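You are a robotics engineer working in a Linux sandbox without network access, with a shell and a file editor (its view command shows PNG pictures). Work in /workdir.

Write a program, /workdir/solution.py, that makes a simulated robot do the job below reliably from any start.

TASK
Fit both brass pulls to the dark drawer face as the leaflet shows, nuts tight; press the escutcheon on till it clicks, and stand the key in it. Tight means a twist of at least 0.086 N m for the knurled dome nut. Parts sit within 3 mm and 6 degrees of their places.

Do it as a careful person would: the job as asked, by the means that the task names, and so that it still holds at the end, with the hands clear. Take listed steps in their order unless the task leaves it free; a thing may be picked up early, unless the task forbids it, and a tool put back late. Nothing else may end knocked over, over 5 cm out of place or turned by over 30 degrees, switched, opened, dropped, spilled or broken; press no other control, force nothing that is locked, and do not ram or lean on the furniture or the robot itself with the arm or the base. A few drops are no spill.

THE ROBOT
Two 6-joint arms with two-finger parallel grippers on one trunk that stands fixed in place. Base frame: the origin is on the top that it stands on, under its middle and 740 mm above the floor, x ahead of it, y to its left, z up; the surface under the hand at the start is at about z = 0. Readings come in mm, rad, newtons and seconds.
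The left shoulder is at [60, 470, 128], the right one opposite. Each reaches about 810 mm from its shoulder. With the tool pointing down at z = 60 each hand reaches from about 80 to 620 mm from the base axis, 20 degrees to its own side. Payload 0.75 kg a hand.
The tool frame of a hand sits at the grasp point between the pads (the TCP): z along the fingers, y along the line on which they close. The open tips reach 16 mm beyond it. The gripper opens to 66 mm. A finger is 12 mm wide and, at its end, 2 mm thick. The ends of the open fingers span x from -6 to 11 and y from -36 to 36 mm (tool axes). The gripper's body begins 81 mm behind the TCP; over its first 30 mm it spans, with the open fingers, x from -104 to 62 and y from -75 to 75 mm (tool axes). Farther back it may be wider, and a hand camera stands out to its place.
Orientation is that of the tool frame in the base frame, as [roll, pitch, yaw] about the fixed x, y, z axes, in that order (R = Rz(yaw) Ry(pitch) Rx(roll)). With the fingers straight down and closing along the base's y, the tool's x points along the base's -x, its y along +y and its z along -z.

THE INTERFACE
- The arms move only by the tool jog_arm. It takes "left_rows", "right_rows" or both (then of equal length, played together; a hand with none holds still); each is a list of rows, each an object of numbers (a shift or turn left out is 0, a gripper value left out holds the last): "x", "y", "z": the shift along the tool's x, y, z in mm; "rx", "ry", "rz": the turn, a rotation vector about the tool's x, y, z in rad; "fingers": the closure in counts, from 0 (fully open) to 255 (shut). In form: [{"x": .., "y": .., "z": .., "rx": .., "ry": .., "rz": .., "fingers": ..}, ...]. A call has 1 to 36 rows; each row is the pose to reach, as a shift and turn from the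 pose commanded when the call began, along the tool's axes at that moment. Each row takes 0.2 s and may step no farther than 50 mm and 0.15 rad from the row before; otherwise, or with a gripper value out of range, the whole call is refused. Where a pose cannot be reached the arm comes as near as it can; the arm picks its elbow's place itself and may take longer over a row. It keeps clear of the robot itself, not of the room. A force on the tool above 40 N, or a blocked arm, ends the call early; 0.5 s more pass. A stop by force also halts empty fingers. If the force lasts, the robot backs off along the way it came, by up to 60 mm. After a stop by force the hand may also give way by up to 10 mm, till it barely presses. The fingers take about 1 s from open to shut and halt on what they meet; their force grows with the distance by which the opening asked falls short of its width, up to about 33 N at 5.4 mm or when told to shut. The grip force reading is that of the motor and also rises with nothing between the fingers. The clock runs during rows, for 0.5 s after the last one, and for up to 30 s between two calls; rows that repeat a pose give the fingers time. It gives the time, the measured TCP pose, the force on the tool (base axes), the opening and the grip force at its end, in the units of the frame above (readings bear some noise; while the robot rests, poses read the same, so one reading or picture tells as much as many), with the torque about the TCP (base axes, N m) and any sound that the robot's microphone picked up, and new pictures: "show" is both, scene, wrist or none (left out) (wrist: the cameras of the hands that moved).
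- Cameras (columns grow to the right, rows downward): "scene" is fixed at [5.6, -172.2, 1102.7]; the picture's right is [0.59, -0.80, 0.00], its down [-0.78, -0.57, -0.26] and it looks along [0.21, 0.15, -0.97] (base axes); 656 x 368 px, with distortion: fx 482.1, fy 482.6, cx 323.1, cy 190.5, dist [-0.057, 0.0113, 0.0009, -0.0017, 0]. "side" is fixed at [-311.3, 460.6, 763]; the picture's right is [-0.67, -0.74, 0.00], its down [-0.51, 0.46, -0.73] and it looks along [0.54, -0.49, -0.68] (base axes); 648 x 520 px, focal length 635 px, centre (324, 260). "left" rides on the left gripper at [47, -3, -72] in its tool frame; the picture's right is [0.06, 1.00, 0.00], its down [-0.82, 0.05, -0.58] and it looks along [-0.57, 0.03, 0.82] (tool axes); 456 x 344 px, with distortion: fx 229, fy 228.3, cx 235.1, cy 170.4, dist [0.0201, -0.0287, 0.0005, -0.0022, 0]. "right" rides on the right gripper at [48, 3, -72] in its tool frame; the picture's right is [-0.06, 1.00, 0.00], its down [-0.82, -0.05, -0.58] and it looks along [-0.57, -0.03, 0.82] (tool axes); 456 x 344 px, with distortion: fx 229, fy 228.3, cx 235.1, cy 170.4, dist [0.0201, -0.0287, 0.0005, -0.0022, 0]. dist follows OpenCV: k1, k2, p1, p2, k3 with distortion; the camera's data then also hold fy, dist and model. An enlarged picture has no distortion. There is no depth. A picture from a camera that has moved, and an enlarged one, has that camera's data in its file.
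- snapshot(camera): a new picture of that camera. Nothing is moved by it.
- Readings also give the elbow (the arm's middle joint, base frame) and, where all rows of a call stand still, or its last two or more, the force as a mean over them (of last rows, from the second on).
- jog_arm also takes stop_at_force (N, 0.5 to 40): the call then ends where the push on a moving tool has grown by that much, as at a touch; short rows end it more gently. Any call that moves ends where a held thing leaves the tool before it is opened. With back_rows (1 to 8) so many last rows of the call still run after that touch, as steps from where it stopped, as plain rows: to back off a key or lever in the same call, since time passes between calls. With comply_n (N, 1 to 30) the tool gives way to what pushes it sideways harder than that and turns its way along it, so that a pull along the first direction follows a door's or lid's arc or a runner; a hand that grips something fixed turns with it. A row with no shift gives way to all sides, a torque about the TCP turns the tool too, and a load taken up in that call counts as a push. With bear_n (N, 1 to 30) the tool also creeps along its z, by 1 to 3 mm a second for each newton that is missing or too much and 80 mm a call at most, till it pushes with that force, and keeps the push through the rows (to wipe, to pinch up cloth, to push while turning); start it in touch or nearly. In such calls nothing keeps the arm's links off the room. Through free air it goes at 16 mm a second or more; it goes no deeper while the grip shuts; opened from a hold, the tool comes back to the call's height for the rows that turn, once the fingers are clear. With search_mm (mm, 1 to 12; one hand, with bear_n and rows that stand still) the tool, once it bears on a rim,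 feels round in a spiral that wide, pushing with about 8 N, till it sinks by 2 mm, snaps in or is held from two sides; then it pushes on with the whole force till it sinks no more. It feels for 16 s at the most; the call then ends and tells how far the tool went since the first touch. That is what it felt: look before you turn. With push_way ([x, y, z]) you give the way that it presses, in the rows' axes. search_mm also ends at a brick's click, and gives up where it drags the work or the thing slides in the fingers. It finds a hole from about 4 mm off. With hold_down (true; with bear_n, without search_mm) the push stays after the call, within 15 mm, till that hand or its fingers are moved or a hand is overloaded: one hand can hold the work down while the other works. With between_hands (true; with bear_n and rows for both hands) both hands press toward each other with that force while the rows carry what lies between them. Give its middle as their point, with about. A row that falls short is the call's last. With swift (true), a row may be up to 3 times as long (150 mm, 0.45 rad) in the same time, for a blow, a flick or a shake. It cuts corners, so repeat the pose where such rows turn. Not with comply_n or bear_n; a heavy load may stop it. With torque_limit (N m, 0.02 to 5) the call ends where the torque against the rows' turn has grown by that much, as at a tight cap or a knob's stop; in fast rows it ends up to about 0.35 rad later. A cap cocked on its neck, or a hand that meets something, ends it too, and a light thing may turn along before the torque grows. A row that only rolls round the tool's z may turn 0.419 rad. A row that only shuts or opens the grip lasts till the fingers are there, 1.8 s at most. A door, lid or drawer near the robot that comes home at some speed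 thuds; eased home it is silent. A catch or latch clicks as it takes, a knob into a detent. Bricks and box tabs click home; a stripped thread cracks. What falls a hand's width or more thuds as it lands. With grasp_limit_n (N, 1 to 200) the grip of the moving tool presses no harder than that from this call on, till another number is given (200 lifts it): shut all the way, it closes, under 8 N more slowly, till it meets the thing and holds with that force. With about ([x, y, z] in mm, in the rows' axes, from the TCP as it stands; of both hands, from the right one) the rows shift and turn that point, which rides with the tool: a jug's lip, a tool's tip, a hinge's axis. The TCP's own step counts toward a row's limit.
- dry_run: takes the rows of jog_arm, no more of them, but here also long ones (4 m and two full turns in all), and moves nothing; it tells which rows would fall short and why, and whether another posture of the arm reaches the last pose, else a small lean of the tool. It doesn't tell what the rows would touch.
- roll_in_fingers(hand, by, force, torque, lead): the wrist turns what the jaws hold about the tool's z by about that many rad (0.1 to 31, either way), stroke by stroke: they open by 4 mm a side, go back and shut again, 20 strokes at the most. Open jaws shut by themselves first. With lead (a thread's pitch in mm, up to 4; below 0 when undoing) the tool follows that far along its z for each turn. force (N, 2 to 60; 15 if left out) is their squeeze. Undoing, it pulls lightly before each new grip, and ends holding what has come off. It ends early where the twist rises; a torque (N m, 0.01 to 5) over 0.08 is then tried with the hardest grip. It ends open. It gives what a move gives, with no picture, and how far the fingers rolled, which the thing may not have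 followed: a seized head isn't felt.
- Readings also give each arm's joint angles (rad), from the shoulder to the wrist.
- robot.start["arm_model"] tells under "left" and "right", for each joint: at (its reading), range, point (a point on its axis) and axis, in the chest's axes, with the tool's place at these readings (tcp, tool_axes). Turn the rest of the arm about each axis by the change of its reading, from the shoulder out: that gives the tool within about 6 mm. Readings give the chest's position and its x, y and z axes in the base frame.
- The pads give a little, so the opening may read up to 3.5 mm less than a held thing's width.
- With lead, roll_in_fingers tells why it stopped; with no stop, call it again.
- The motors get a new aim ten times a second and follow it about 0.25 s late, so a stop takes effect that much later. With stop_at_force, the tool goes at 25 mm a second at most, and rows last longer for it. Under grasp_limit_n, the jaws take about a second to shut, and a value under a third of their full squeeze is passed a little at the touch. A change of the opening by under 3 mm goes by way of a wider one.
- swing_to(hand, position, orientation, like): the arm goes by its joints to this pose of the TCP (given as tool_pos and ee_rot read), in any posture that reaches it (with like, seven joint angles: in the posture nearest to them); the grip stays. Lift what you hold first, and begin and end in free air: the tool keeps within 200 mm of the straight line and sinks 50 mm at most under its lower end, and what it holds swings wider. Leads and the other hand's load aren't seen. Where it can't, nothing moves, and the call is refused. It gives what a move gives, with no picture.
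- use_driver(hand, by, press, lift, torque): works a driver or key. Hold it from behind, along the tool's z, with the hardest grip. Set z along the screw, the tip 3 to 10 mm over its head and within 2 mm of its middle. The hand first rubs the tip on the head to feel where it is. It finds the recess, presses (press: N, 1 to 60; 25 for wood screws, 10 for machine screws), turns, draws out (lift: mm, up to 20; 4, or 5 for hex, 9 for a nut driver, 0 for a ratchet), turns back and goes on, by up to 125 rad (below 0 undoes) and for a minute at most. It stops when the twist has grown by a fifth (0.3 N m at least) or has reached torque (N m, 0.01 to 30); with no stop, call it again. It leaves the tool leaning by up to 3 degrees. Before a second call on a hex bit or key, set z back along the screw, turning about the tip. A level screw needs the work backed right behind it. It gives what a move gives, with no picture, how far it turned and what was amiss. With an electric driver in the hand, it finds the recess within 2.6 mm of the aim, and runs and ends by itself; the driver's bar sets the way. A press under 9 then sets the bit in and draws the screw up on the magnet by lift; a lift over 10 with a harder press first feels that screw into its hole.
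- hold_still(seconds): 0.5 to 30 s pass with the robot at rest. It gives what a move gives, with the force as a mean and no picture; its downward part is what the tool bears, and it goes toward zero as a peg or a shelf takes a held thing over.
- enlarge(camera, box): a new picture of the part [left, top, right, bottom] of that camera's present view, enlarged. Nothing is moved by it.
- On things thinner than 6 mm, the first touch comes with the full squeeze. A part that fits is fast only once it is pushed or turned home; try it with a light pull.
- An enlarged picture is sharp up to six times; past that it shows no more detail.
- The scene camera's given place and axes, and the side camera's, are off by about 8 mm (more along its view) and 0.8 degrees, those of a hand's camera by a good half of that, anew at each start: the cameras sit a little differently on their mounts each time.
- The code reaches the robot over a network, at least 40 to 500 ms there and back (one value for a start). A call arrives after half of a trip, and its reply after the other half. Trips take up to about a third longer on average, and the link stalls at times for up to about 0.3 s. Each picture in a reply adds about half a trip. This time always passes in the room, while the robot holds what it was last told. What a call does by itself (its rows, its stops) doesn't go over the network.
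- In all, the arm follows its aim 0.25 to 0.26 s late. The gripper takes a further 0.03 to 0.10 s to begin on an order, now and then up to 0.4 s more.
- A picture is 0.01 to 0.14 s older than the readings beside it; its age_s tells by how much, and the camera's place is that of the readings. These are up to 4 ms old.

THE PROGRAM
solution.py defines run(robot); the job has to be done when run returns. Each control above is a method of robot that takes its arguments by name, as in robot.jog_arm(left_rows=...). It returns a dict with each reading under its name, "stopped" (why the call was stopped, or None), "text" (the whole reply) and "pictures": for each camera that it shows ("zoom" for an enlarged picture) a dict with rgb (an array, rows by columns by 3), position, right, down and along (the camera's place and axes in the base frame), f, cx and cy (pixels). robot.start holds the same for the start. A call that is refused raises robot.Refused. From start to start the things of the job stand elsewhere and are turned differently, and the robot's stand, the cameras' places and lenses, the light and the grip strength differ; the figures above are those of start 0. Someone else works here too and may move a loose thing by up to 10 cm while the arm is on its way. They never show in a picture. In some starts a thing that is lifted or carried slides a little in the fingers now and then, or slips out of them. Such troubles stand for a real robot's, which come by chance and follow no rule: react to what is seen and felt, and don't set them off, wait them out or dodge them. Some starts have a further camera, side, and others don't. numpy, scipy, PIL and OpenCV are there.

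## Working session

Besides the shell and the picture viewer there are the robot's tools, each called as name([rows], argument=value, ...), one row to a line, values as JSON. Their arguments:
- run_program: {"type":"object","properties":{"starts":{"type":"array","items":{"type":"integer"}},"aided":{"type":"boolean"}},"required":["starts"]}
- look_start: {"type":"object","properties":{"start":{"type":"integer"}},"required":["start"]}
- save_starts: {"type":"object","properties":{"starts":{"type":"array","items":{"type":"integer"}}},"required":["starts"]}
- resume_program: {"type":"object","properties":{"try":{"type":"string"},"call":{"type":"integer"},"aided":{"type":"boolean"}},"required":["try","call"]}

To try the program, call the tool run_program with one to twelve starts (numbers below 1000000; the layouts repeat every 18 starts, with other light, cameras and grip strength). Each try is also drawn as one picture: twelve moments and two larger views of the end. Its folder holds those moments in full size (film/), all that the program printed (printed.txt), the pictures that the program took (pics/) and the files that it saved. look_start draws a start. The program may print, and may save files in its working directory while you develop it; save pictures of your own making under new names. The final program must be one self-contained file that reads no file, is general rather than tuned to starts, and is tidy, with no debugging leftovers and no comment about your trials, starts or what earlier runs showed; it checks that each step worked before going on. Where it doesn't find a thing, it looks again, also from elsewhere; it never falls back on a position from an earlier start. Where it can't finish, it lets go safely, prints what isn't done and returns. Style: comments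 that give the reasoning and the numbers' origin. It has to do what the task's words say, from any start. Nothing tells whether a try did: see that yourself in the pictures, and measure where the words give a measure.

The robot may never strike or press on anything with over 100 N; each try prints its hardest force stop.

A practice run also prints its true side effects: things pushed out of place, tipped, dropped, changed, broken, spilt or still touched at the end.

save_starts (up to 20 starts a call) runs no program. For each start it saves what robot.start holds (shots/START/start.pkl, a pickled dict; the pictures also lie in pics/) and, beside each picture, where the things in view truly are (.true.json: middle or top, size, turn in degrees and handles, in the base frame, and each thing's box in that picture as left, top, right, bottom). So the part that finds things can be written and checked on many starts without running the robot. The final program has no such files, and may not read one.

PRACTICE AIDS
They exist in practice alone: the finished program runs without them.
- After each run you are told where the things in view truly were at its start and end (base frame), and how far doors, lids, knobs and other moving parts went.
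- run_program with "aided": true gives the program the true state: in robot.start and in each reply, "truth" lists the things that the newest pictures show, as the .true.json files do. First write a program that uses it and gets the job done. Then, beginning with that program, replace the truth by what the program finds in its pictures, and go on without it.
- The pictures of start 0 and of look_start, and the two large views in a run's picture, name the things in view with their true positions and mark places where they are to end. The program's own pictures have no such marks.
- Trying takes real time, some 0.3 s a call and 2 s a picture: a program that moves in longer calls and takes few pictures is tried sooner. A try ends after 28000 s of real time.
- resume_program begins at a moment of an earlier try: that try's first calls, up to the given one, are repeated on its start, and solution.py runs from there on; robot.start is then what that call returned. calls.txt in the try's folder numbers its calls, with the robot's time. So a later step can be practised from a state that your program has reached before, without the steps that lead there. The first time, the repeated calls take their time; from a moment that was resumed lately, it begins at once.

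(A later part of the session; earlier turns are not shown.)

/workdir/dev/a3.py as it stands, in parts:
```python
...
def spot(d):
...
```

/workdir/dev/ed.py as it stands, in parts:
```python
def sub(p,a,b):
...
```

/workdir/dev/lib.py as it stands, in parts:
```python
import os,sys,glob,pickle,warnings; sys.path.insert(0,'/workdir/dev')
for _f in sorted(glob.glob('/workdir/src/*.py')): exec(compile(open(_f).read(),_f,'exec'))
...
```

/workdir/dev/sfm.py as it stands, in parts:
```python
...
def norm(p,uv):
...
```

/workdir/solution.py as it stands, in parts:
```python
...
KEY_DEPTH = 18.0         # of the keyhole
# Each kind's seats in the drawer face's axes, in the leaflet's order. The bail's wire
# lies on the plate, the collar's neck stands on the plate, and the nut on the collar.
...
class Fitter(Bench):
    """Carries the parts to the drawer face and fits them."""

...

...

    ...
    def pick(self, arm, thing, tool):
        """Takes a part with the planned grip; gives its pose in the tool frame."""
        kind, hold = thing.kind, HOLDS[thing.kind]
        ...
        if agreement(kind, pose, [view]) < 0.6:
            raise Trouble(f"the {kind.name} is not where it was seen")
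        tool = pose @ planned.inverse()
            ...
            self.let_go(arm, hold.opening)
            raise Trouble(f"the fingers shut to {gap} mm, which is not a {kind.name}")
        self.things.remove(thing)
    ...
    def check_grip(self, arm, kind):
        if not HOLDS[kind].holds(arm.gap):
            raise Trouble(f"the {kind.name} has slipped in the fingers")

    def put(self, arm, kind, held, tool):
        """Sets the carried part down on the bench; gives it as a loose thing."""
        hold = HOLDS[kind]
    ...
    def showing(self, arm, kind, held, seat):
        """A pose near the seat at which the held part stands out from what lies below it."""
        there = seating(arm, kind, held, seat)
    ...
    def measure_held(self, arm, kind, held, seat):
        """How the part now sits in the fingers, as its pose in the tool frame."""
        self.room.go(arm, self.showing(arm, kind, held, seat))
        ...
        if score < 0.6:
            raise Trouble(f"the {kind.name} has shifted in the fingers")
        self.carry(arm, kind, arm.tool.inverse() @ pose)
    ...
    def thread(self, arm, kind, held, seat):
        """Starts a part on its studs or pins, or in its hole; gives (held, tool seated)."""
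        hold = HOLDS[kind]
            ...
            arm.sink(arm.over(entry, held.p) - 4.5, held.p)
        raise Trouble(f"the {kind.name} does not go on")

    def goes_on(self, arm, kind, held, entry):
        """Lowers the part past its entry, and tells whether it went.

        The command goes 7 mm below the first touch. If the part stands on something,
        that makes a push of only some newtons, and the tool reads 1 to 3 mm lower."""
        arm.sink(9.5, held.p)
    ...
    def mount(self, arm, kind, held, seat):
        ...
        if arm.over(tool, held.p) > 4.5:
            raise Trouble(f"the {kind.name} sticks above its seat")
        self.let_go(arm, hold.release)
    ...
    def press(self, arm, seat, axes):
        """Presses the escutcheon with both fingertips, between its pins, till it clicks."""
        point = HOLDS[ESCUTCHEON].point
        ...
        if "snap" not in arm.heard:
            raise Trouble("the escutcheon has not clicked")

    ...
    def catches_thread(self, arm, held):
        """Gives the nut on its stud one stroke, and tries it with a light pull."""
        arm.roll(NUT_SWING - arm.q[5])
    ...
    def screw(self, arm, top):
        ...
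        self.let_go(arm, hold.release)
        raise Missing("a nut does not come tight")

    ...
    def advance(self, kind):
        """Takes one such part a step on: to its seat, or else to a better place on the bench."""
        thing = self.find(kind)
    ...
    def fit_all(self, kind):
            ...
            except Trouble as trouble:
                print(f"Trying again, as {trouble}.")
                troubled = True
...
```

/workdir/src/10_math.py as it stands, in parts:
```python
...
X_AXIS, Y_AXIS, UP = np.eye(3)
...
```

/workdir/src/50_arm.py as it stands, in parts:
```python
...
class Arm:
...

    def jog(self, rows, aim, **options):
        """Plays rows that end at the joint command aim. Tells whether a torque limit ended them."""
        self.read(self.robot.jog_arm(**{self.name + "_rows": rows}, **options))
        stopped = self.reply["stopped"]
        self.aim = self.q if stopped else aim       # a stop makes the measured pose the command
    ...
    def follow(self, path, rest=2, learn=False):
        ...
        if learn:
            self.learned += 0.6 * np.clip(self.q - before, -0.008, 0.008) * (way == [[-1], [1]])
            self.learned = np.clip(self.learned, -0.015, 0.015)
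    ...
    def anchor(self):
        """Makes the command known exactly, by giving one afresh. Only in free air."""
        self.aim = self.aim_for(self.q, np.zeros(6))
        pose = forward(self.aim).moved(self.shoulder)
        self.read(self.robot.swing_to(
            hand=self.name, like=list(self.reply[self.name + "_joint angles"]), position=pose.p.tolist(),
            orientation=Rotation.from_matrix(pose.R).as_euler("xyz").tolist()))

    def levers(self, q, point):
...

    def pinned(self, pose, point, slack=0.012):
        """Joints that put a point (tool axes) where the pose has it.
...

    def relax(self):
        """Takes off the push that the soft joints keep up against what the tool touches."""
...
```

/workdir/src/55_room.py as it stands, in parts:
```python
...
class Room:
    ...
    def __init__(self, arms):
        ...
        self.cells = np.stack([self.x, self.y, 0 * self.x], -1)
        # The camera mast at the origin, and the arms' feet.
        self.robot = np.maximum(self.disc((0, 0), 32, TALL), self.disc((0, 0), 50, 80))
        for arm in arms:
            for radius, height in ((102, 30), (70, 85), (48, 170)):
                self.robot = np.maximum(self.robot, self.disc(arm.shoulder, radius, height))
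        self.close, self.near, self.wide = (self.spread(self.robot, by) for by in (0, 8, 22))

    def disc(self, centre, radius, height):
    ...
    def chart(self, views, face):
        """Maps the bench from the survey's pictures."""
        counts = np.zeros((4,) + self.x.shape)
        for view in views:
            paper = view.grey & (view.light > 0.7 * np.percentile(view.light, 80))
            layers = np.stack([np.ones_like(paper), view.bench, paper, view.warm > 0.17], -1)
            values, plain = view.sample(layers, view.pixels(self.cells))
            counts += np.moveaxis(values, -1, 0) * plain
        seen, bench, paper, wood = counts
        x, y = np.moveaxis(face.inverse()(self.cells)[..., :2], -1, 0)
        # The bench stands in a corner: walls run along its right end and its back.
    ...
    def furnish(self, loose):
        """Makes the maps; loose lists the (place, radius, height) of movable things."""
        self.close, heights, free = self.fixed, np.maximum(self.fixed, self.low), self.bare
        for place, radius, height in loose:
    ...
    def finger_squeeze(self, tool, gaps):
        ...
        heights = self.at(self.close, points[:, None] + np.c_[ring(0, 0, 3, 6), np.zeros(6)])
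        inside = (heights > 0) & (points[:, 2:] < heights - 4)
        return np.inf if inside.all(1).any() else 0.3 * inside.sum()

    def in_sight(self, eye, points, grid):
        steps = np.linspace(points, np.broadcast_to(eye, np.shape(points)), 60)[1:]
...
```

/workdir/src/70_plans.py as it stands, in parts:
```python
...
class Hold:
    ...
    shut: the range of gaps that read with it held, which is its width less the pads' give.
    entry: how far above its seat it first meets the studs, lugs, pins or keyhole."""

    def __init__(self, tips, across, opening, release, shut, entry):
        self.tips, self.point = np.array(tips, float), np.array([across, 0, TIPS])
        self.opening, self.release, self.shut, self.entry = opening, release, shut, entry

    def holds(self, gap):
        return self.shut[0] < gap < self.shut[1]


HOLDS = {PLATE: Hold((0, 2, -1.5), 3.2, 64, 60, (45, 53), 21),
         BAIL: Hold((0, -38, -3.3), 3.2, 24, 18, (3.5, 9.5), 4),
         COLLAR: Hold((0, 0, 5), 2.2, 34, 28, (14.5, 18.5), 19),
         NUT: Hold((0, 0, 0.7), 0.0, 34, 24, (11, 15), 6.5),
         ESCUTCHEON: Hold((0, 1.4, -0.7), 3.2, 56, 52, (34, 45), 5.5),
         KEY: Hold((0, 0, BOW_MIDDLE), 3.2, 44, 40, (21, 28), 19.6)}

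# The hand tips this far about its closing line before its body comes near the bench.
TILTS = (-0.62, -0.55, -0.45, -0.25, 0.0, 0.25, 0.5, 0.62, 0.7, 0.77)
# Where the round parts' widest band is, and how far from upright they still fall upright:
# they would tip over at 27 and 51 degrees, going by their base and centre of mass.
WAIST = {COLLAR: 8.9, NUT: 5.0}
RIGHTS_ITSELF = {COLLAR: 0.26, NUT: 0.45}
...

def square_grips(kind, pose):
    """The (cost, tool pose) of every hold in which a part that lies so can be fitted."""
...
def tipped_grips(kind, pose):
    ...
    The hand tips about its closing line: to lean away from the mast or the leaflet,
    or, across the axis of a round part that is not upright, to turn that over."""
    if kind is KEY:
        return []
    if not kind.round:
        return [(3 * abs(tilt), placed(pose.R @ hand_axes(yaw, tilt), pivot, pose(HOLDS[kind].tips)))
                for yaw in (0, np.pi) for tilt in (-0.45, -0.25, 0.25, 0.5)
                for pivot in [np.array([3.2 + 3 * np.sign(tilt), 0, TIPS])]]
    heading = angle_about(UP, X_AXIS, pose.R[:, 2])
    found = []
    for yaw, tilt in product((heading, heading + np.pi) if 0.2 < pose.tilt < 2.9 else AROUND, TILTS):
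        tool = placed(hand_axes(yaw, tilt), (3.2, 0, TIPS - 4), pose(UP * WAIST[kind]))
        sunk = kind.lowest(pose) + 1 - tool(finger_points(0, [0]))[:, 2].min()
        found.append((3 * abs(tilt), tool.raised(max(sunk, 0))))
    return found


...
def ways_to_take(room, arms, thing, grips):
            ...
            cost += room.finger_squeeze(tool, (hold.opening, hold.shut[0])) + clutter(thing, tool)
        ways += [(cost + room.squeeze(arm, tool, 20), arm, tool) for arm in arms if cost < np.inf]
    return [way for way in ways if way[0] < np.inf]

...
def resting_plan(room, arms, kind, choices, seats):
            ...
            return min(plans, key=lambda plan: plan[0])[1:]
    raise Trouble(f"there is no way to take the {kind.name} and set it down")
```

View /workdir/v/o.png

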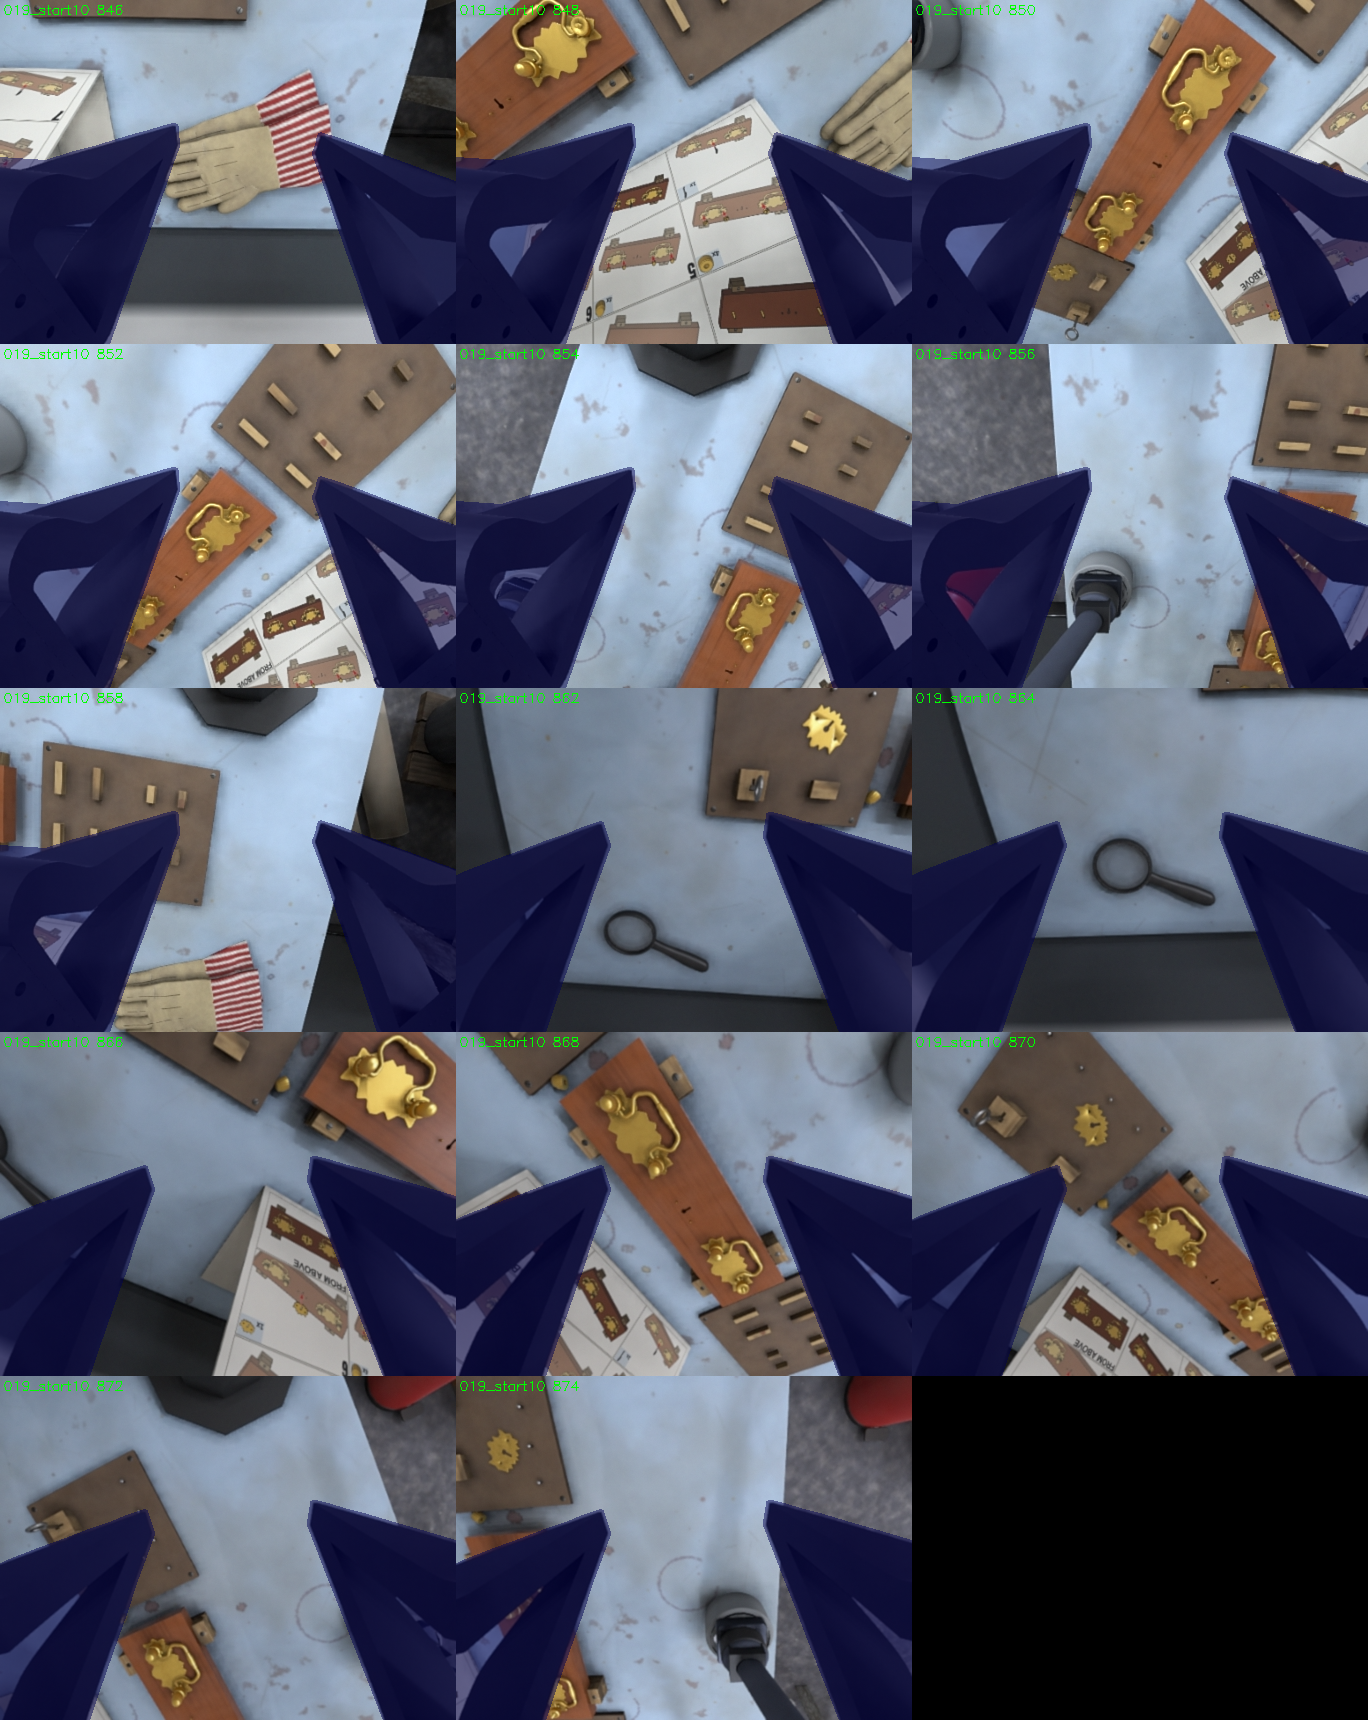

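```bash
cd /workdir && cat dev/ed.py && cp -r src v/src_before_ctx5 && cat > /tmp/e1.py <<'E'
import sys; sys.path.insert(0,'/workdir/dev')
from ed import *
A='src/50_arm.py'
sub(A,'''    def jog(self, rows, aim, **options):
        """Plays rows that end at the joint command aim. Tells whether a torque limit ended them."""
        self.read(self.robot.jog_arm(**{self.name + "_rows": rows}, **options))
''','''    def order(self, control, **arguments):
        try:
            self.read(control(**arguments))
        except self.robot.Refused as refusal:
            raise Trouble(f"the {self.name} arm refused a move: {refusal}") from refusal

    def jog(self, rows, aim, **options):
        """Plays rows that end at the joint command aim. Tells whether a torque limit ended them."""
        self.order(self.robot.jog_arm, **{self.name + "_rows": rows}, **options)
''')
sub(A,'''        self.aim = self.aim_for(self.q, np.zeros(6))
        pose = forward(self.aim).moved(self.shoulder)
        self.read(self.robot.swing_to(
            hand=self.name, like=list(self.reply[self.name + "_joint angles"]), position=pose.p.tolist(),
            orientation=Rotation.from_matrix(pose.R).as_euler("xyz").tolist()))
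''','''        aim = self.aim_for(self.q, np.zeros(6))
        pose = forward(aim).moved(self.shoulder)
        self.order(self.robot.swing_to, hand=self.name, like=list(self.reply[self.name + "_joint angles"]),
                   position=pose.p.tolist(), orientation=Rotation.from_matrix(pose.R).as_euler("xyz").tolist())
        self.aim = aim
''')
sub(A,"self.learned += 0.6 *","self.learned += 0.5 *")
s=open(A).read()
a=s.index('    def pinned('); b=s.index('    def relax(')
s=s[:a]+'''    def lifted(self, q, point, height):
        """The joints q with the shoulder alone turned so that a point rises by that height."""
        q, wanted = q.copy(), self.tool_at(q)(point)[2] + height
        for _ in range(2):
            q[1] += (wanted - self.tool_at(q)(point)[2]) / self.levers(q, point)[2, 1]
        return q

    def poised(self, pose, point, height):
        """The pose from which the shoulder alone lowers a point by that height to the given pose."""
        return self.tool_at(self.lifted(self.solve(pose), point, height))

    def pinned(self, pose, point, slack):
        """Joints that put a point (tool axes) where the pose has it.

        The wrist joints stick and then jump by 0.008 rad, or 1.6 mm at the fingers. Those
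        within slack (rad) stay as they are, and the big joints make up for them."""
        q = self.solve(pose)
        q[3:] = np.where(np.abs(q - self.q)[3:] < slack, self.q[3:], q[3:])
        for _ in range(2):
            q[:3] += np.linalg.solve(self.levers(q, point), pose(point) - self.tool_at(q)(point))
        return q

    def settle(self, pose, point, above, within=0.5):
        """Holds a point above where the pose has it, so that the shoulder alone, in
        lowering it, takes it there to within so many mm.

        The joints move in jerks, so each try lands afresh, about a millimetre off.
        What counts as near enough therefore grows from try to try."""
        window = np.clip(0.6 * above, 1.5, 2.5)
        for allowed in within + 0.08 * np.arange(16):
            goal = self.lifted(self.pinned(pose, point, 0.024 * allowed), point, above)
            height = self.over(pose, point)
            miss = length(self.tool_at(self.lifted(self.q, point, -height))(point) - pose(point))
            if miss < allowed and abs(height - above) < window and np.all(goal[3:] == self.q[3:]):
                return
            # A joint that is good enough is left alone.
            levers = self.levers(goal, point)
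            sideways = np.linalg.norm(levers[:2] - np.outer(levers[:2, 1], levers[2]) / levers[2, 1], axis=0)
            for joint in (0, 2):
                if abs(goal - self.q)[joint] * sideways[joint] < 0.65 * allowed:
                    goal[joint] = self.q[joint]
            if abs((goal - self.q)[1] * levers[2, 1]) < window - 0.8 and abs(height - above) < window:
                goal[1] = self.q[1]
            self.follow([goal], rest=3, learn=True)
        raise Trouble(f"the {self.name} arm does not come to rest where it should")

    def sink(self, depth, point):
        """Lowers a point by the shoulder alone. What it meets holds it back at little force."""
        self.follow(np.linspace(self.q, self.lifted(self.q, point, -depth), 2 + int(abs(depth) / 3))[1:])

    def lower(self, pose, point, push=0.0):
        """Sinks a point to the pose and push mm beyond, unless something holds it up.
        Gives the height that it has left.

        At 450 mm from the shoulder the arm yields about 1 mm to the newton, and less by
        the square nearer in. It goes by stages, none of which can press with over 15 N."""
        stage = np.clip(15 * (self.levers(self.q, point)[2, 1] / 450) ** 2, 3, 20)
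        while True:
            height = self.over(pose, point)
            depth = min(height + push, stage)
            self.sink(depth, point)
            if depth < stage or height - self.over(pose, point) < 0.4 * depth:
                return self.over(pose, point)

'''+s[b:]
open(A,'w').write(s)

R='src/55_room.py'
sub(R,'''        # The camera mast at the origin, and the arms' feet.
        self.robot = np.maximum(self.disc((0, 0), 32, TALL), self.disc((0, 0), 50, 80))
        for arm in arms:
            for radius, height in ((102, 30), (70, 85), (48, 170)):
                self.robot = np.maximum(self.robot, self.disc(arm.shoulder, radius, height))
        self.close, self.near, self.wide = (self.spread(self.robot, by) for by in (0, 8, 22))
''','''        # The camera mast at the origin, and the arms' feet with the berth that the
        # robot itself keeps round them, as dry_run tells it.
        self.robot = np.max([self.disc((0, 0), 32, TALL), self.disc((0, 0), 50, 80)]
                            + [self.disc(arm.shoulder, 104, 150) for arm in arms], axis=0)
        self.close, self.near, self.wide = (self.spread(self.robot, by) for by in (0, 8, 22))
        self.spurned = []       # tool poses at which a grip has failed
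''')
sub(R,'''        counts = np.zeros((4,) + self.x.shape)
        for view in views:
            paper = view.grey & (view.light > 0.7 * np.percentile(view.light, 80))
            layers = np.stack([np.ones_like(paper), view.bench, paper, view.warm > 0.17], -1)
            values, plain = view.sample(layers, view.pixels(self.cells))
            counts += np.moveaxis(values, -1, 0) * plain
        seen, bench, paper, wood = counts
''','''        counts = np.zeros((2, 4) + self.x.shape)
        for view in views:
            paper = view.grey & (view.light > 0.7 * np.percentile(view.light, 80))
            layers = np.stack([np.ones_like(paper), view.bench, paper, view.brown], -1)
            for count, height in zip(counts, (0, TRAY_HEIGHT)):
                values, plain = view.sample(layers, view.pixels(self.cells + UP * height))
                count += np.moveaxis(values, -1, 0) * plain
        seen, bench, paper, _ = counts[0]
        # A tray is where the pictures show brown wood, and not the bench, at both heights.
        sighted, blue, _, brown = counts.sum(0)
        self.trays = np.zeros(self.x.shape)
        for patch in patches(opened((blue < 0.2 * sighted) & (brown > 0.4 * sighted), 3), 800):
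            self.trays[patch[:, 1], patch[:, 0]] = TRAY_HEIGHT
''')
sub(R,"self.close, heights, free = self.fixed, np.maximum(self.fixed, self.low), self.bare",
      "self.close, heights, free = np.maximum(self.fixed, self.trays), np.maximum(self.fixed, self.low), self.bare")
sub(R,'''        inside = (heights > 0) & (points[:, 2:] < heights - 4)
''','''        inside = (points[:, 2:] < heights) & (heights > points[:, 2].min() + 4)     # not their floor
''')
sub(R,'''    def in_sight(self''','''    def spurns(self, tool):
        """Whether the fingers would come down just as they have once failed to."""
        pads = [(3.2, -15, TIPS), (3.2, 15, TIPS)]
        return any(np.linalg.norm(tool(pads)[:, None] - other(pads), axis=2).min(1).max() < 3
                   and angle_between(tool.R[:, 2], other.R[:, 2]) < 0.12 for other in self.spurned)

    def in_sight(self''')

P='src/70_plans.py'
s=open(P).read()
a=s.index('    entry: how far above'); b=s.index('# The hand tips this far')
s=s[:a]+'''    entry: how far above its seat it first meets the studs, lugs, pins or keyhole.
    spare: how much higher the tips may stop and still have a firm hold.
    others: further grips for a flat part whose usual one is barred, as (x, y, heading)."""

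    def __init__(self, tips, across, opening, release, shut, entry, spare, others=()):
        self.tips, self.point = np.array(tips, float), np.array([across, 0, TIPS])
        self.opening, self.release, self.shut, self.entry = opening, release, shut, entry
        self.spare, self.others = spare, others

    def holds(self, gap):
        return self.shut[0] < gap < self.shut[1]


HOLDS = {PLATE: Hold((0, 2, -2), 3.2, 64, 60, (36, 53), 21, 2.6, [(-21.5, 2.3, 0), (21.5, 2.3, 0)]),
         BAIL: Hold((0, -38, -3.3), 3.2, 21, 18, (1, 9.5), 4, 3.2,
                    [(-17.5, -38, 0), (17.5, -38, 0), (-31, -24.5, np.pi / 2), (31, -24.5, np.pi / 2)]),
         COLLAR: Hold((0, 0, 5), 2.2, 34, 28, (9.5, 18.5), 19, 4),
         NUT: Hold((0, 0, 0.7), 0.0, 32, 24, (11, 15), 6.5, 4),
         ESCUTCHEON: Hold((0, 1.4, -1.2), 3.2, 58, 52, (34, 50), 5.5, 2, [(0, 0, np.pi / 2)]),
         KEY: Hold((0, 0, BOW_MIDDLE), 3.2, 44, 40, (21, 28), 19.6, 5)}

'''+s[b:]
open(P,'w').write(s)
sub(P,'''    or, across the axis of a round part that is not upright, to turn that over."""
    if kind is KEY:
        return []
    if not kind.round:
        return [(3 * abs(tilt), placed(pose.R @ hand_axes(yaw, tilt), pivot, pose(HOLDS[kind].tips)))
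                for yaw in (0, np.pi) for tilt in (-0.45, -0.25, 0.25, 0.5)
                for pivot in [np.array([3.2 + 3 * np.sign(tilt), 0, TIPS])]]
    heading = angle_about(UP, X_AXIS, pose.R[:, 2])
    found = []
    for yaw, tilt in product((heading, heading + np.pi) if 0.2 < pose.tilt < 2.9 else AROUND, TILTS):
        tool = placed(hand_axes(yaw, tilt), (3.2, 0, TIPS - 4), pose(UP * WAIST[kind]))
        sunk = kind.lowest(pose) + 1 - tool(finger_points(0, [0]))[:, 2].min()
        found.append((3 * abs(tilt), tool.raised(max(sunk, 0))))
    return found
''','''    or, across the axis of a round part that is not upright, to turn that over. Where
    there is no room for that, the fingers take the part at another place or heading."""
    hold = HOLDS[kind]
    if kind is KEY:
        return []
    if not kind.round:
        return [(3 * abs(tilt) + 0.7 * bool(x or heading),
                 placed(pose.R @ hand_axes(yaw + heading, tilt), (3.2 + 3 * np.sign(tilt), 0, TIPS),
                        pose((x, y, hold.tips[2]))))
                for x, y, heading in [(*hold.tips[:2], 0), *hold.others]
                for yaw in (0, np.pi) for tilt in (-0.45, -0.25, 0, 0.25, 0.5)]
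    heading = angle_about(UP, X_AXIS, pose.R[:, 2])
    if 0.2 < pose.tilt < 2.9:
        turns = [(0, heading + yaw, tilt) for yaw in (0, np.pi) for tilt in TILTS]
        turns += [(5, heading + yaw, 0) for yaw in np.radians([-135, -90, -45, 45, 90, 135])]
    else:
        turns = [(0, yaw, tilt) for yaw in AROUND for tilt in TILTS]
    found = []
    for cost, yaw, tilt in turns:
        tool = placed(hand_axes(yaw, tilt), (3.2, 0, TIPS - 4), pose(UP * WAIST[kind]))
        found.append((cost + 3 * abs(tilt), tool.raised(max(kind.lowest(pose) + 1 - lowest_tip(tool), 0))))
    return found
''')
sub(P,'''def square_grips(kind''','''def lowest_tip(tool):
    return tool(finger_points(0, [0]))[:, 2].min()


def square_grips(kind''')
sub(P,'''        ways += [(cost + room.squeeze(arm, tool, 20), arm, tool) for arm in arms if cost < np.inf]
''','''        if cost < np.inf and not room.spurns(tool):
            ways += [(cost + room.squeeze(arm, tool, 20), arm, tool) for arm in arms]
''')
E
python /tmp/e1.py && cat > src/90_fitting.py <<'E'


# ---------------------------------------------------------------- fitting

KEY_DEPTH = 18.0         # of the keyhole
# Each kind's seats in the drawer face's axes, in the leaflet's order. The bail's wire
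# lies on the plate, the collar's neck stands on the plate, and the nut on the collar.
SEATS = {PLATE: [(-105, 4, 0), (105, 4, 0)], BAIL: [(-105, 4, 4), (105, 4, 4)],
         COLLAR: STUDS + 2 * UP, NUT: STUDS + 14.5 * UP,
         ESCUTCHEON: [KEYHOLE], KEY: [KEYHOLE - KEY_DEPTH * UP]}
# Where to aim next when a part stands on its stud, along the tool's x and y. The holes
# leave about a millimetre, and one picture tells the tool's x less well than its y.
NUDGES = [(0, 0), (0, 0), (1, 0), (-1, 0), (0, 1), (0, -1),
          (0, 0), (1, 1), (-1, -1), (1, -1), (-1, 1), (2, 0), (-2, 0)]
TIGHT = 0.095           # N m beyond the wrist's friction: a tenth more than the task asks


class Fitter(Bench):
    """Carries the parts to the drawer face and fits them."""

    def __init__(self, robot):
        super().__init__(robot)
        self.seats = {}         # for each kind, those that are still to be filled
        self.carried = None     # (arm, kind, the part's pose in the tool frame)
        self.begun = None       # (arm, seat, tool pose) while a part may be on a seat, unchecked
        self.lost = False       # whether a part has got away, so that it must be looked for

    # -- carrying

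    def carry(self, arm, kind, held):
        self.carried = arm, kind, held
        arm.load = held(thinned(kind.shape.cloud, 40))

    def let_go(self, arm, gap):
        self.carried, arm.load = None, np.zeros((0, 3))
        arm.relax()
        arm.grip(gap)

    def rise(self, arm):
        self.room.go(arm, self.room.perch(arm, arm.tool.raised(30)))

    def hover(self, arm, tool, gap):
        self.use(arm).grip(gap)
        self.room.go(arm, self.room.perch(arm, tool.raised(35)))

    def descend(self, arm, tool, point, push=0.0):
        """Brings the open fingers down to a pose; gives the height that they have left.

        They are lined up 14 mm above it, clear of any tray's edge or wooden rest."""
        arm.move(arm.poised(tool, point, 14), step=15, rest=3)
        arm.settle(tool, point, 14, within=1.0)
        return arm.lower(tool, point, push)

    def pick(self, arm, thing, tool):
        """Takes a part with the planned grip; gives its pose in the tool frame."""
        kind, hold = thing.kind, HOLDS[thing.kind]
        planned, pose, thing.pose = tool.inverse() @ thing.pose, thing.pose, None
        failures = sum(length(other.p - tool.p) < 50 for other in self.room.spurned)
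        self.room.spurned.append(tool)      # unless it works
        self.hover(arm, tool, hold.opening)
        # A last look, in the very posture of the grip and with the hand that takes it.
        view = self.look(arm, thing.place, thing.size + 40)
        pose = refined(kind, pose, [view], [4, 4, 0.7, 0.01, 0.01, 0.05], [5, 3, 1.5, 0.8])
        if agreement(kind, pose, [view]) < 0.6:
            self.room.spurned.pop()
            raise Trouble(f"the {kind.name} is not where it was seen")
        tool = pose @ planned.inverse()
        # Most grips reach down to what the part lies on, and the tips are to touch that.
        floor = max(z for z in (0, TRAY_HEIGHT, FACE_HEIGHT) if z < max(kind.lowest(pose), 0) + 3)
        sunk = floor - lowest_tip(tool)
        left = self.descend(arm, tool.raised(max(sunk, 0)), hold.point, 1.5 * (sunk > -1.5))
        # When other grips have failed too, shutting will at least shove it off the spot.
        if left > hold.spare and failures < 3:
            raise Trouble(f"something is in the fingers' way beside the {kind.name}")
        held = arm.tool.inverse() @ pose
        held.p[1] = planned.p[1]        # the pads centre it
        arm.grip(0)
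        if not hold.holds(arm.gap):
            gap = arm.gap
            self.let_go(arm, hold.opening)
            raise Trouble(f"the fingers shut to {gap} mm, which is not a {kind.name}")
        self.room.spurned.pop()
        self.things.remove(thing)
        self.refurnish()
        self.carry(arm, kind, held)
        arm.move(arm.tool.raised(20), step=8)
        self.check_grip(arm, kind)
        return held

    def check_grip(self, arm, kind):
        if not HOLDS[kind].holds(arm.gap):
            raise Trouble(f"the {kind.name} has slipped in the fingers")

    def put(self, arm, kind, held, tool):
        """Sets the carried part down on the bench; gives it as a loose thing."""
        hold = HOLDS[kind]
        self.room.go(arm, tool.raised(16), rest=0)
        self.check_grip(arm, kind)
        arm.move(tool.raised(7), step=5)
        arm.lower(tool, hold.point, 4)
        pose = arm.tool @ held
        self.let_go(arm, hold.opening)
        thing = Thing.known(kind, fallen(kind, tool @ held).moved((pose.p - (tool @ held).p) * (1, 1, 0)))
        if not is_square(held):
            thing.pose = None           # it may have rolled or fallen otherwise
        self.things.append(thing)
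        self.refurnish()
        self.rise(arm)
        return thing

    def showing(self, arm, kind, held, seat):
        """A pose near the seat at which the held part stands out from what lies below it."""
        there = seating(arm, kind, held, seat)
        if kind is KEY:     # over the strip of bare wood in front of the escutcheon
            return there.moved(self.face.R @ (0, -40, KEY_DEPTH + 25) + 25 * there.R[:, 0] * (1, 1, 0))
        brass = np.concatenate([thinned(self.fixed_brass(), 1500)] + [thing.points[::4] for thing in self.things])
        options = []
        for shift in np.r_[[(0, 0)], ring(0, 0, 40, 8), ring(0, 0, 80, 8)]:
            pose = self.room.perch(arm, there.moved((*shift, 35)))
            camera = pose @ arm.mount
            miss = miss_of(kind.shape, pose @ held, camera, unit((brass - camera.p) @ camera.R))
            options.append((np.sum(np.abs(miss) < 7) / 5 + length(shift) / 40 + 30 * (not arm.reaches(pose)), pose))
        return min(options, key=lambda option: option[0])[1]

    def measure_held(self, arm, kind, held, seat):
        """How the part now sits in the fingers, as its pose in the tool frame."""
        self.room.go(arm, self.showing(arm, kind, held, seat))
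        self.check_grip(arm, kind)
        view = self.look(arm, (arm.tool @ held)(kind.middle), 1.3 * kind.size + 10, kind.metal)
        score, pose = in_hand(kind, arm.tool @ held, view, arm.tool.R, HOLDS[kind].tips)
        if score < 0.6:
            raise Trouble(f"the {kind.name} has shifted in the fingers")
        self.carry(arm, kind, arm.tool.inverse() @ pose)
        return self.carried[2]

    # -- putting on

    def thread(self, arm, kind, held, seat):
        """Starts a part on its studs or pins, or in its hole; gives (held, tool seated)."""
        hold = HOLDS[kind]
        for nudge in NUDGES:
            afresh = nudge == (0, 0) or kind is KEY
            if afresh:
                held = self.measure_held(arm, kind, held, seat)
            tool = seating(arm, kind, held, seat)
            tool = tool.moved(tool.R @ (*nudge, 0) * (1, 1, 0))
            entry = tool.raised(hold.entry)
            if afresh:
                self.room.go(arm, arm.poised(entry, held.p, 10), rest=0)
            self.begun = arm, seat, tool
            arm.settle(entry, held.p, 4)
            self.check_grip(arm, kind)
            if self.goes_on(arm, kind, held, entry):
                return held, tool
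            arm.sink(arm.over(entry, held.p) - 5.5, held.p)
        raise Trouble(f"the {kind.name} does not go on")

    def goes_on(self, arm, kind, held, entry):
        """Lowers the part past its entry, and tells whether it went.

        The command goes 7 mm below the first touch. If the part stands on something,
        that makes a push of only some newtons, and the tool reads 1 to 3 mm lower."""
        arm.sink(arm.over(entry, held.p) + 7, held.p)
        if kind is NUT:
            return self.catches_thread(arm, held)
        if kind is BAIL or "snap" in arm.heard:     # the bail has only 4 mm to go: the picture must tell
            return True
        if arm.over(entry, held.p) > -3.5:
            return False
        if kind is ESCUTCHEON:
            return True
        arm.sink(5, held.p)
        return arm.over(entry, held.p) < -7.5

    def catches_thread(self, arm, held):
        """Gives the nut on its stud one stroke, and tries it with a light pull."""
        arm.roll(NUT_SWING - arm.q[5])
        height = arm.tool(held.p)[2]
        arm.sink(-6, held.p)
        if arm.tool(held.p)[2] - height < 2.5:
            return True
        arm.sink(-8, held.p)
        arm.roll(-NUT_SWING - arm.q[5])
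        return False

    def mount(self, arm, kind, held, seat):
        """Puts the carried part on its seat and lets go."""
        hold = HOLDS[kind]
        arm.heard = ""
        held, tool = self.thread(arm, kind, held, seat)
        if kind is not NUT:
            # Tips that reach below the part stop it short; it slides down the rest.
            tool = tool.raised(max(FACE_HEIGHT - lowest_tip(tool), 0))
            if hold.entry > 10:
                arm.move(tool.raised(3), step=5, rest=0)
            if arm.lower(tool, held.p, 6) > 4.5:
                raise Trouble(f"the {kind.name} sticks above its seat")
        self.let_go(arm, hold.release)

    # -- making sure

    def is_felt(self, arm, kind):
        """Whether the fingers, open round a part on its seat, shut on it."""
        arm.grip(0)
        gap = arm.gap
        arm.grip(HOLDS[kind].release)
        return HOLDS[kind].holds(gap)

    def is_seen(self, arm, kind, seat):
        """Whether a picture from above shows a flat part on its seat."""
        arm.grip(WIDEST)
        view = self.look(arm, seat(kind.middle), kind.size + 30)
        pose = refined(kind, seat, [view], [3, 3, 0.1, 0.005, 0.005, 0.1], [4, 2, 1])
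        return (agreement(kind, pose, [view]) > 0.55 and length(pose.p - seat.p) < 2.5
                and abs(wrap(pose.yaw - seat.yaw)) < 0.08)

    def clicks(self, arm, seat, axes):
        """Presses the escutcheon with both fingertips, between its pins, till it clicks."""
        if "snap" not in arm.heard:
            point = HOLDS[ESCUTCHEON].point
            tool = placed(axes, point, seat((0, 0, 1.6)))
            arm.move(tool.raised(15), step=8, rest=0)
            arm.grip(14)
            arm.settle(tool, point, 6, within=1.0)
            # The arm gives about 1 mm to the newton, so these are some 8 to 22 N.
            for depth in (14, 16, 22):
                if "snap" not in arm.heard:
                    arm.sink(depth, point)
            arm.relax()
        return "snap" in arm.heard

    def screws_tight(self, arm, seat, tool, warily):
        """Runs a nut down its stud and tightens it; False if there is no nut.

        It sinks 4.5 mm in five turns. The fingertips stay 3 mm over the collar, where
        they have the knurl all the way. A fast stroke that meets the seat overshoots and
        swings back, so the tightening proper is slow and has a grip of its own."""
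        hold = HOLDS[NUT]
        tool = placed(tool.R, hold.point, seat.p + 3 * UP)
        for _ in range(14):
            arm.sink(-3, hold.point)
            arm.roll(-NUT_SWING - arm.q[5])
            arm.settle(tool, hold.point, 0.3, within=0.6 if warily else 1.0)
            arm.grip(0)
            present = hold.holds(arm.gap)
            tight = present and warily and self.tightens(arm)
            if present and not tight:
                warily = arm.roll(NUT_SWING - arm.q[5], 0.3, torque_limit=0.08)
            self.let_go(arm, hold.release)
            if tight or not present:
                return tight
        raise Missing("a nut does not come tight")

    def tightens(self, arm):
        """Turns slowly till the twist is reached; it grows by 0.33 N m a radian.

        Past 0.005 N m for each newton of grip the pads roll off the knurl instead and
        take the hand aside. Even a weak grip of 20 N has then left the nut tight."""
        place = arm.tool(HOLDS[NUT].point)
        if arm.roll(0.6, 0.05, torque_limit=TIGHT):
            arm.roll(0.2)       # a stop swings back a little, and the last turn is to be forward
            return True
        return length((arm.tool(HOLDS[NUT].point) - place)[:2]) > 2 and arm.twist > 0.15

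    def secure(self, kind, anew):
        """Finishes the part on the seat that was begun, and checks that it is there.
        With anew, the hand has been away from it in the meantime."""
        (arm, seat, tool), hold = self.begun, HOLDS[kind]
        if anew:
            self.hover(arm, tool, hold.opening)
            if kind in (COLLAR, NUT, KEY):
                self.descend(arm, tool.raised(2), hold.point)
        if kind is NUT:
            there = self.screws_tight(arm, seat, tool, anew)
        elif kind in (COLLAR, KEY):     # brass on brass shows no outline, and the key leans
            there = self.is_felt(arm, kind)
        else:
            there = kind is ESCUTCHEON and self.clicks(arm, seat, tool.R)
        self.rise(arm)
        if kind is NUT:
            arm.anchor()
        if kind in (PLATE, BAIL, ESCUTCHEON) and not there:
            there = self.is_seen(arm, kind, seat)
            if there and kind is ESCUTCHEON:
                raise Trouble("the escutcheon has not clicked")
        self.begun, self.lost = None, not there
        if self.lost:
            raise Trouble(f"the {kind.name} is not on its seat")
        self.seats[kind].remove(seat)
        self.fitted.append((kind, seat))

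    # -- the whole job

    def free_hands(self):
        """After trouble: sets down what is carried, and lifts the hands clear."""
        if self.carried:
            arm, kind, held = self.carried
            if HOLDS[kind].holds(arm.gap):
                self.rise(arm)
                self.check_grip(arm, kind)
                self.begun = None
                _, _, tool = resting_plan(self.room, self.arms, kind, [(0, arm, held)], self.seats[kind])
                self.put(arm, kind, held, tool).pose = None
            else:
                self.let_go(arm, HOLDS[kind].opening)
                self.lost = not self.begun
        for arm in self.arms:
            if arm.gap < 20:
                self.let_go(arm, 24)
            if self.room.margins(arm, arm.q)[0] < 15:
                self.rise(arm)
            arm.anchor()

    def advance(self, kind):
        """Takes one such part a step on: to its seat, or else to a better place on the bench."""
        if self.lost:
            self.survey()
            self.lost = False
        if self.begun:
            return self.secure(kind, anew=True)
        thing = self.find(kind)
        ways = ways_to_take(self.room, self.arms, thing, square_grips)
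        plan = direct_plan(self.room, thing, ways, self.seats[kind])
        if plan:
            _, arm, tool, seat = plan
            self.mount(arm, kind, self.pick(arm, thing, tool), seat)
            return self.secure(kind, anew=False)
        ways = ways or ways_to_take(self.room, self.arms, thing, tipped_grips)
        if not ways:
            self.room.spurned, thing.pose = [], None
            raise Trouble(f"there is no way to take the {kind.name}")
        choices = [(cost, arm, tool.inverse() @ thing.pose) for cost, arm, tool in ways]
        arm, index, place = resting_plan(self.room, self.arms, kind, choices, self.seats[kind])
        self.put(arm, kind, self.pick(arm, thing, ways[index][2]), place).next = True

    def persist(self, step, done, rounds):
        """Repeats a step till it is done, setting things right after any trouble."""
        troubled = False
        for _ in range(rounds):
            try:
                if troubled:
                    self.free_hands()
                troubled = False
                step()
            except Missing:
                raise
            except Trouble as trouble:
                print(f"Trying again, as {trouble}.")
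                troubled = True
            if done() and not troubled:
                return
        raise Trouble("it has gone wrong too often")

    def work(self):
        self.persist(self.learn, lambda: True, 3)
        self.seats = {kind: [self.face.moved(self.face.R @ at) for at in places] for kind, places in SEATS.items()}
        for kind, seats in self.seats.items():
            self.persist(lambda: self.advance(kind), lambda: not seats, 12 + 6 * len(seats))

    def withdraw(self):
        """Leaves nothing in the fingers, and both hands clear of the work."""
        self.free_hands()
        for arm in self.arms:
            self.park(arm)


def run(robot):
    fitter = Fitter(robot)
    try:
        fitter.work()
    except Trouble as trouble:
        print(f"Giving up, as {trouble}.")
    try:
        fitter.persist(fitter.withdraw, lambda: True, 3)
    except Trouble:
        print("The hands could not be taken clear.")
    for kind, places in SEATS.items():
        undone = len(places) - sum(fitted is kind for fitted, _ in fitter.fitted)
        if undone:
            print(f"Not done: {kind.name}, {undone} of {len(places)}.")
E
cat src/60_calibration.py
```

```text
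def sub(p,a,b):
    p='/workdir/src/'+p; s=open(p).read(); assert s.count(a)==1,(p,a[:60],s.count(a)); open(p,'w').write(s.replace(a,b))
def between(p,a,b,new):
    p='/workdir/src/'+p; s=open(p).read(); assert s.count(a)==1,(p,a,s.count(a)); i=s.index(a); j=s.index(b,i) if b else len(s); open(p,'w').write(s[:i]+new+s[j:])


# ---------------------------------------------------------------- calibration
# The hand truly lies several degrees from where it is read, because each joint's zero
# and the camera's mount are a little off. Those errors stay the same during the job, so
# they are fitted once: the mount to the fingers' outline, the rest to the drawer face.

def finger_edges(views):
    """Outline of the open fingers. They are all that stays dark in every picture."""
    light = np.max([view.light for view in views], axis=0)
    bare = copy.copy(views[0])
    bare.hidden = np.zeros_like(bare.hidden)
    dark = opened(light < 0.52 * np.median(light[:100]), 3)
    return bare.outline(dark, image=light)


def finger_misfit(arm, edges, mount):
    """Pixels by which the edges near the tips miss the fingers' known outline."""
    right = edges[:, 0] > arm.whole.lens[0, 2]
    rims = [arm.whole.pixels(finger_rim(WIDEST, side), mount) for side in (-1, 1)]
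    return np.where(right, line_distance(edges, rims[1]), line_distance(edges, rims[0]))


def fit_mount(arm, views):
    """Sets the camera's mount from the fingers alone; gives the edges that it used."""
    edges = finger_edges(views)
    tips = arm.whole.pixels([(3, -WIDEST / 2, TIPS), (3, WIDEST / 2, TIPS)], arm.mount)
    edges = edges[np.linalg.norm(edges[:, None] - tips, axis=2).min(1) < 55]
    if len(edges) < 100:
        raise Trouble(f"the {arm.name} camera does not show its fingers")
    x, _ = robust_fit(lambda x: finger_misfit(arm, edges, arm.mount.moved(x[:3], x[3:])),
                      np.zeros(6), [6] * 3 + [0.012] * 3, [20, 12, 8, 5, 3, 2, 1, 1, 0.5, 0.5])
    arm.mount = arm.mount.moved(x[:3], x[3:])
    for view in views:
        view.camera = arm.tool_at(view.joints) @ arm.mount
        arm.hide_fingers(view, WIDEST)
    return edges


def balance_colours(arm, views):
    """Sets the camera's colour gains so that the bench, the bluest thing on it, always reads alike."""
    grid = np.stack(np.meshgrid(np.arange(-20, 700, 10.0), np.arange(-550, 551, 10.0), [0.0]), -1)
    colours = np.concatenate([rgb[plain] for rgb, plain in
                              (view.sample(view.rgb, view.pixels(grid)) for view in views)])
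    colours = colours[colours.mean(1) > 70]
    colours = colours / colours[:, 1:2]
    blue = colours[:, 2] - colours[:, 0]
    arm.balance = (0.91, 1, 1.1) / np.median(colours[blue > np.median(blue)], axis=0)
    for view in views:
        view.sort_colours(arm.balance)


def face_patch(view):
    """The drawer face's pixels. Its drawings on the leaflet are far smaller."""
    mask = np.zeros(view.red.shape, np.uint8)
    for patch in patches(opened(view.red & ~view.hidden, 3), 900):
        ground = view.ground(patch, FACE_HEIGHT)
        depth = (ground - view.camera.p) @ view.camera.R[:, 2]
        area = np.sum(depth ** 3) / view.lens[0, 0] ** 2 / (view.camera.p[2] - FACE_HEIGHT)
        if area > 7000 and np.median(ground[:, 0]) < 450:
            cv2.fillConvexPoly(mask, cv2.convexHull(np.int32(patch)), 1)
    return mask > 0


def rough_face(views):
    """The drawer face's pose to within a few centimetres."""
    points = [view.ground(np.argwhere(face_patch(view))[::20, ::-1], FACE_HEIGHT) for view in views]
    if sum(map(len, points)) < 200:
        raise Trouble("the drawer face is not in view")
    cells = np.unique(np.concatenate(points)[:, :2] // 8, axis=0) * 8 + 4
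    along = np.linalg.eigh(np.cov(cells.T))[1][:, 1]
    along *= -np.sign(along[1])
    return level(*cells.mean(0), FACE_HEIGHT, np.arctan2(along[1], along[0]))


def face_edges(view, face, reach):
    """Pixels on those top edges of the face that stand out against what lies below."""
    corners = rectangle(-FACE_HALF[0], FACE_HALF[0], -FACE_HALF[1], FACE_HALF[1])
    eye, found = face.inverse()(view.camera.p)[:2], []
    for a, b in zip(corners, np.roll(corners, -1, 0)):
        outward = unit((b[1] - a[1], a[0] - b[0]))
        if (eye - a) @ outward > -5:
            continue
        flat = np.linspace(a, b, int(length(b - a) / 4))[1:-1]
        here, ahead = (view.pixels(face(np.c_[p, np.zeros(len(p))])) for p in (flat, flat + unit(b - a)))
        normals = unit(ahead - here)[:, ::-1] * (-1, 1)
        inner, plain = view.sample(view.red, here - (reach + 2) * normals)
        points, good = view.sharpen(here[inner & plain], normals[inner & plain], reach)
        found.append(points[good])
    return np.concatenate(found) if found else np.zeros((0, 2))


def face_miss(face, camera, rays):
    seen = face.inverse() @ camera
    beyond = np.abs(np.concatenate(crossing(seen.p, rays @ seen.R.T, [0.0]), axis=1)) - FACE_HALF
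    return beyond.max(1)


TILT = 0.003


def calibrate(arms, views, fingers, face, rounds):
    """Fits joint offsets, mounts and the face's pose to the arms' views; gives the pose.

    rounds lists how far, in pixels, edges are sought from where they are expected;
    with None the face's whole coloured patch is used."""
    own_spread = [0.03] * 3 + [0.06, 0.04, 0.04] + [3] * 3 + [0.012] * 3 + [6, 6, 3] + [TILT] * 2
    spread = np.r_[[30, 30, 0.1], own_spread * 2]
    mounts = [arm.mount for arm in arms]
    x = np.r_[face.p[:2], face.yaw, *(np.r_[arm.offsets, np.zeros(6), arm.base.p - arm.shoulder,
                                            turn_of(arm.base.R)[:2]] for arm in arms)]
    centre = np.r_[x[:3], np.zeros(len(x) - 3)]

    def apply(x):
        for arm, mount, own in zip(arms, mounts, x[3:].reshape(2, -1)):
            arm.offsets, arm.mount = own[:6], mount.moved(own[6:9], own[9:12])
            arm.base = Pose(p=arm.shoulder).moved(own[12:15], (*own[15:], 0))
        return level(x[0], x[1], FACE_HEIGHT, x[2])

    def sights(view, face, reach):
        """(rays, stud or None for the face's edge) for what a view shows."""
        if reach is None:
            return [(view.local_rays(thinned(view.outline(face_patch(view), 1), 60)), None)] * (view.zoom < 1.2)
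        found = [(view.local_rays(face_edges(view, face, round(reach * view.zoom))), None)]
        for stud in (face.moved(face.R @ at) for at in STUDS):
            if length(stud.p - view.camera.p) < 300:
                rays = view.local_rays(view.edges("brass"))
                found.append((thinned(rays[np.abs(miss_of(STUD, stud, view.camera, rays)) < reach / 2], 40), stud))
        return [(rays, stud and face.inverse()(stud.p)) for rays, stud in found]

    def arm_misfit(n, face):
        arm, misses = arms[n], []
        for view, seen in zip(views[arm], shown[n]):
            camera = arm.tool_at(view.joints) @ arm.mount
            for rays, stud in seen:
                miss = (face_miss(face, camera, rays) if stud is None
                        else miss_of(STUD, Pose(p=face(stud)), camera, rays))
                # As an angle, in pixels, so that far views count for less.
                misses.append(miss * 229 * np.abs(rays @ camera.R[2]) / (camera.p[2] - FACE_HEIGHT))
        return np.concatenate(misses + [finger_misfit(arm, fingers[arm], arm.mount)])

    def misfit(x):
        face = apply(x)
        keys = [x[:3].tobytes() + own.tobytes() for own in x[3:].reshape(2, -1)]
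        for n, key in enumerate(keys):
            if (n, key) not in known:
                known[n, key] = arm_misfit(n, face)
        return np.concatenate([known[n, key] for n, key in enumerate(keys)])

    for reach in rounds:
        known = {}
        shown = [[[s for s in sights(view, face, reach) if len(s[0])] for view in views[arm]] for arm in arms]
        scales = [20, 12, 8, 5, 3, 2] if reach is None else [reach / 2, reach / 4, reach / 8]
        x, misses = robust_fit(misfit, x, spread, scales, centre)
        face = apply(x)
        for arm in arms:
            for view in views[arm]:
                view.camera = arm.tool_at(view.joints) @ arm.mount
    return face, float(np.median(np.abs(misses)))Traceback (most recent call last):
  File "/tmp/e1.py", line 4, in <module>
    sub(A,'''    def jog(self, rows, aim, **options):
    ~~~^^^^^^^^^^^^^^^^^^^^^^^^^^^^^^^^^^^^^^^^^^^^^^
            """Plays rows that end at the joint command aim. Tells whether a torque limit ended them."""
            ^^^^^^^^^^^^^^^^^^^^^^^^^^^^^^^^^^^^^^^^^^^^^^^^^^^^^^^^^^^^^^^^^^^^^^^^^^^^^^^^^^^^^^^^^^^^
    ...<9 lines>...
            self.order(self.robot.jog_arm, **{self.name + "_rows": rows}, **options)
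            ^^^^^^^^^^^^^^^^^^^^^^^^^^^^^^^^^^^^^^^^^^^^^^^^^^^^^^^^^^^^^^^^^^^^^^^^
    ''')
    ^^^^
  File "/workdir/dev/ed.py", line 2, in sub
    p='/workdir/src/'+p; s=open(p).read(); assert s.count(a)==1,(p,a[:60],s.count(a)); open(p,'w').write(s.replace(a,b))
                           ~~~~^^^
FileNotFoundError: [Errno 2] No such file or directory: '/workdir/src/src/50_arm.py'
```

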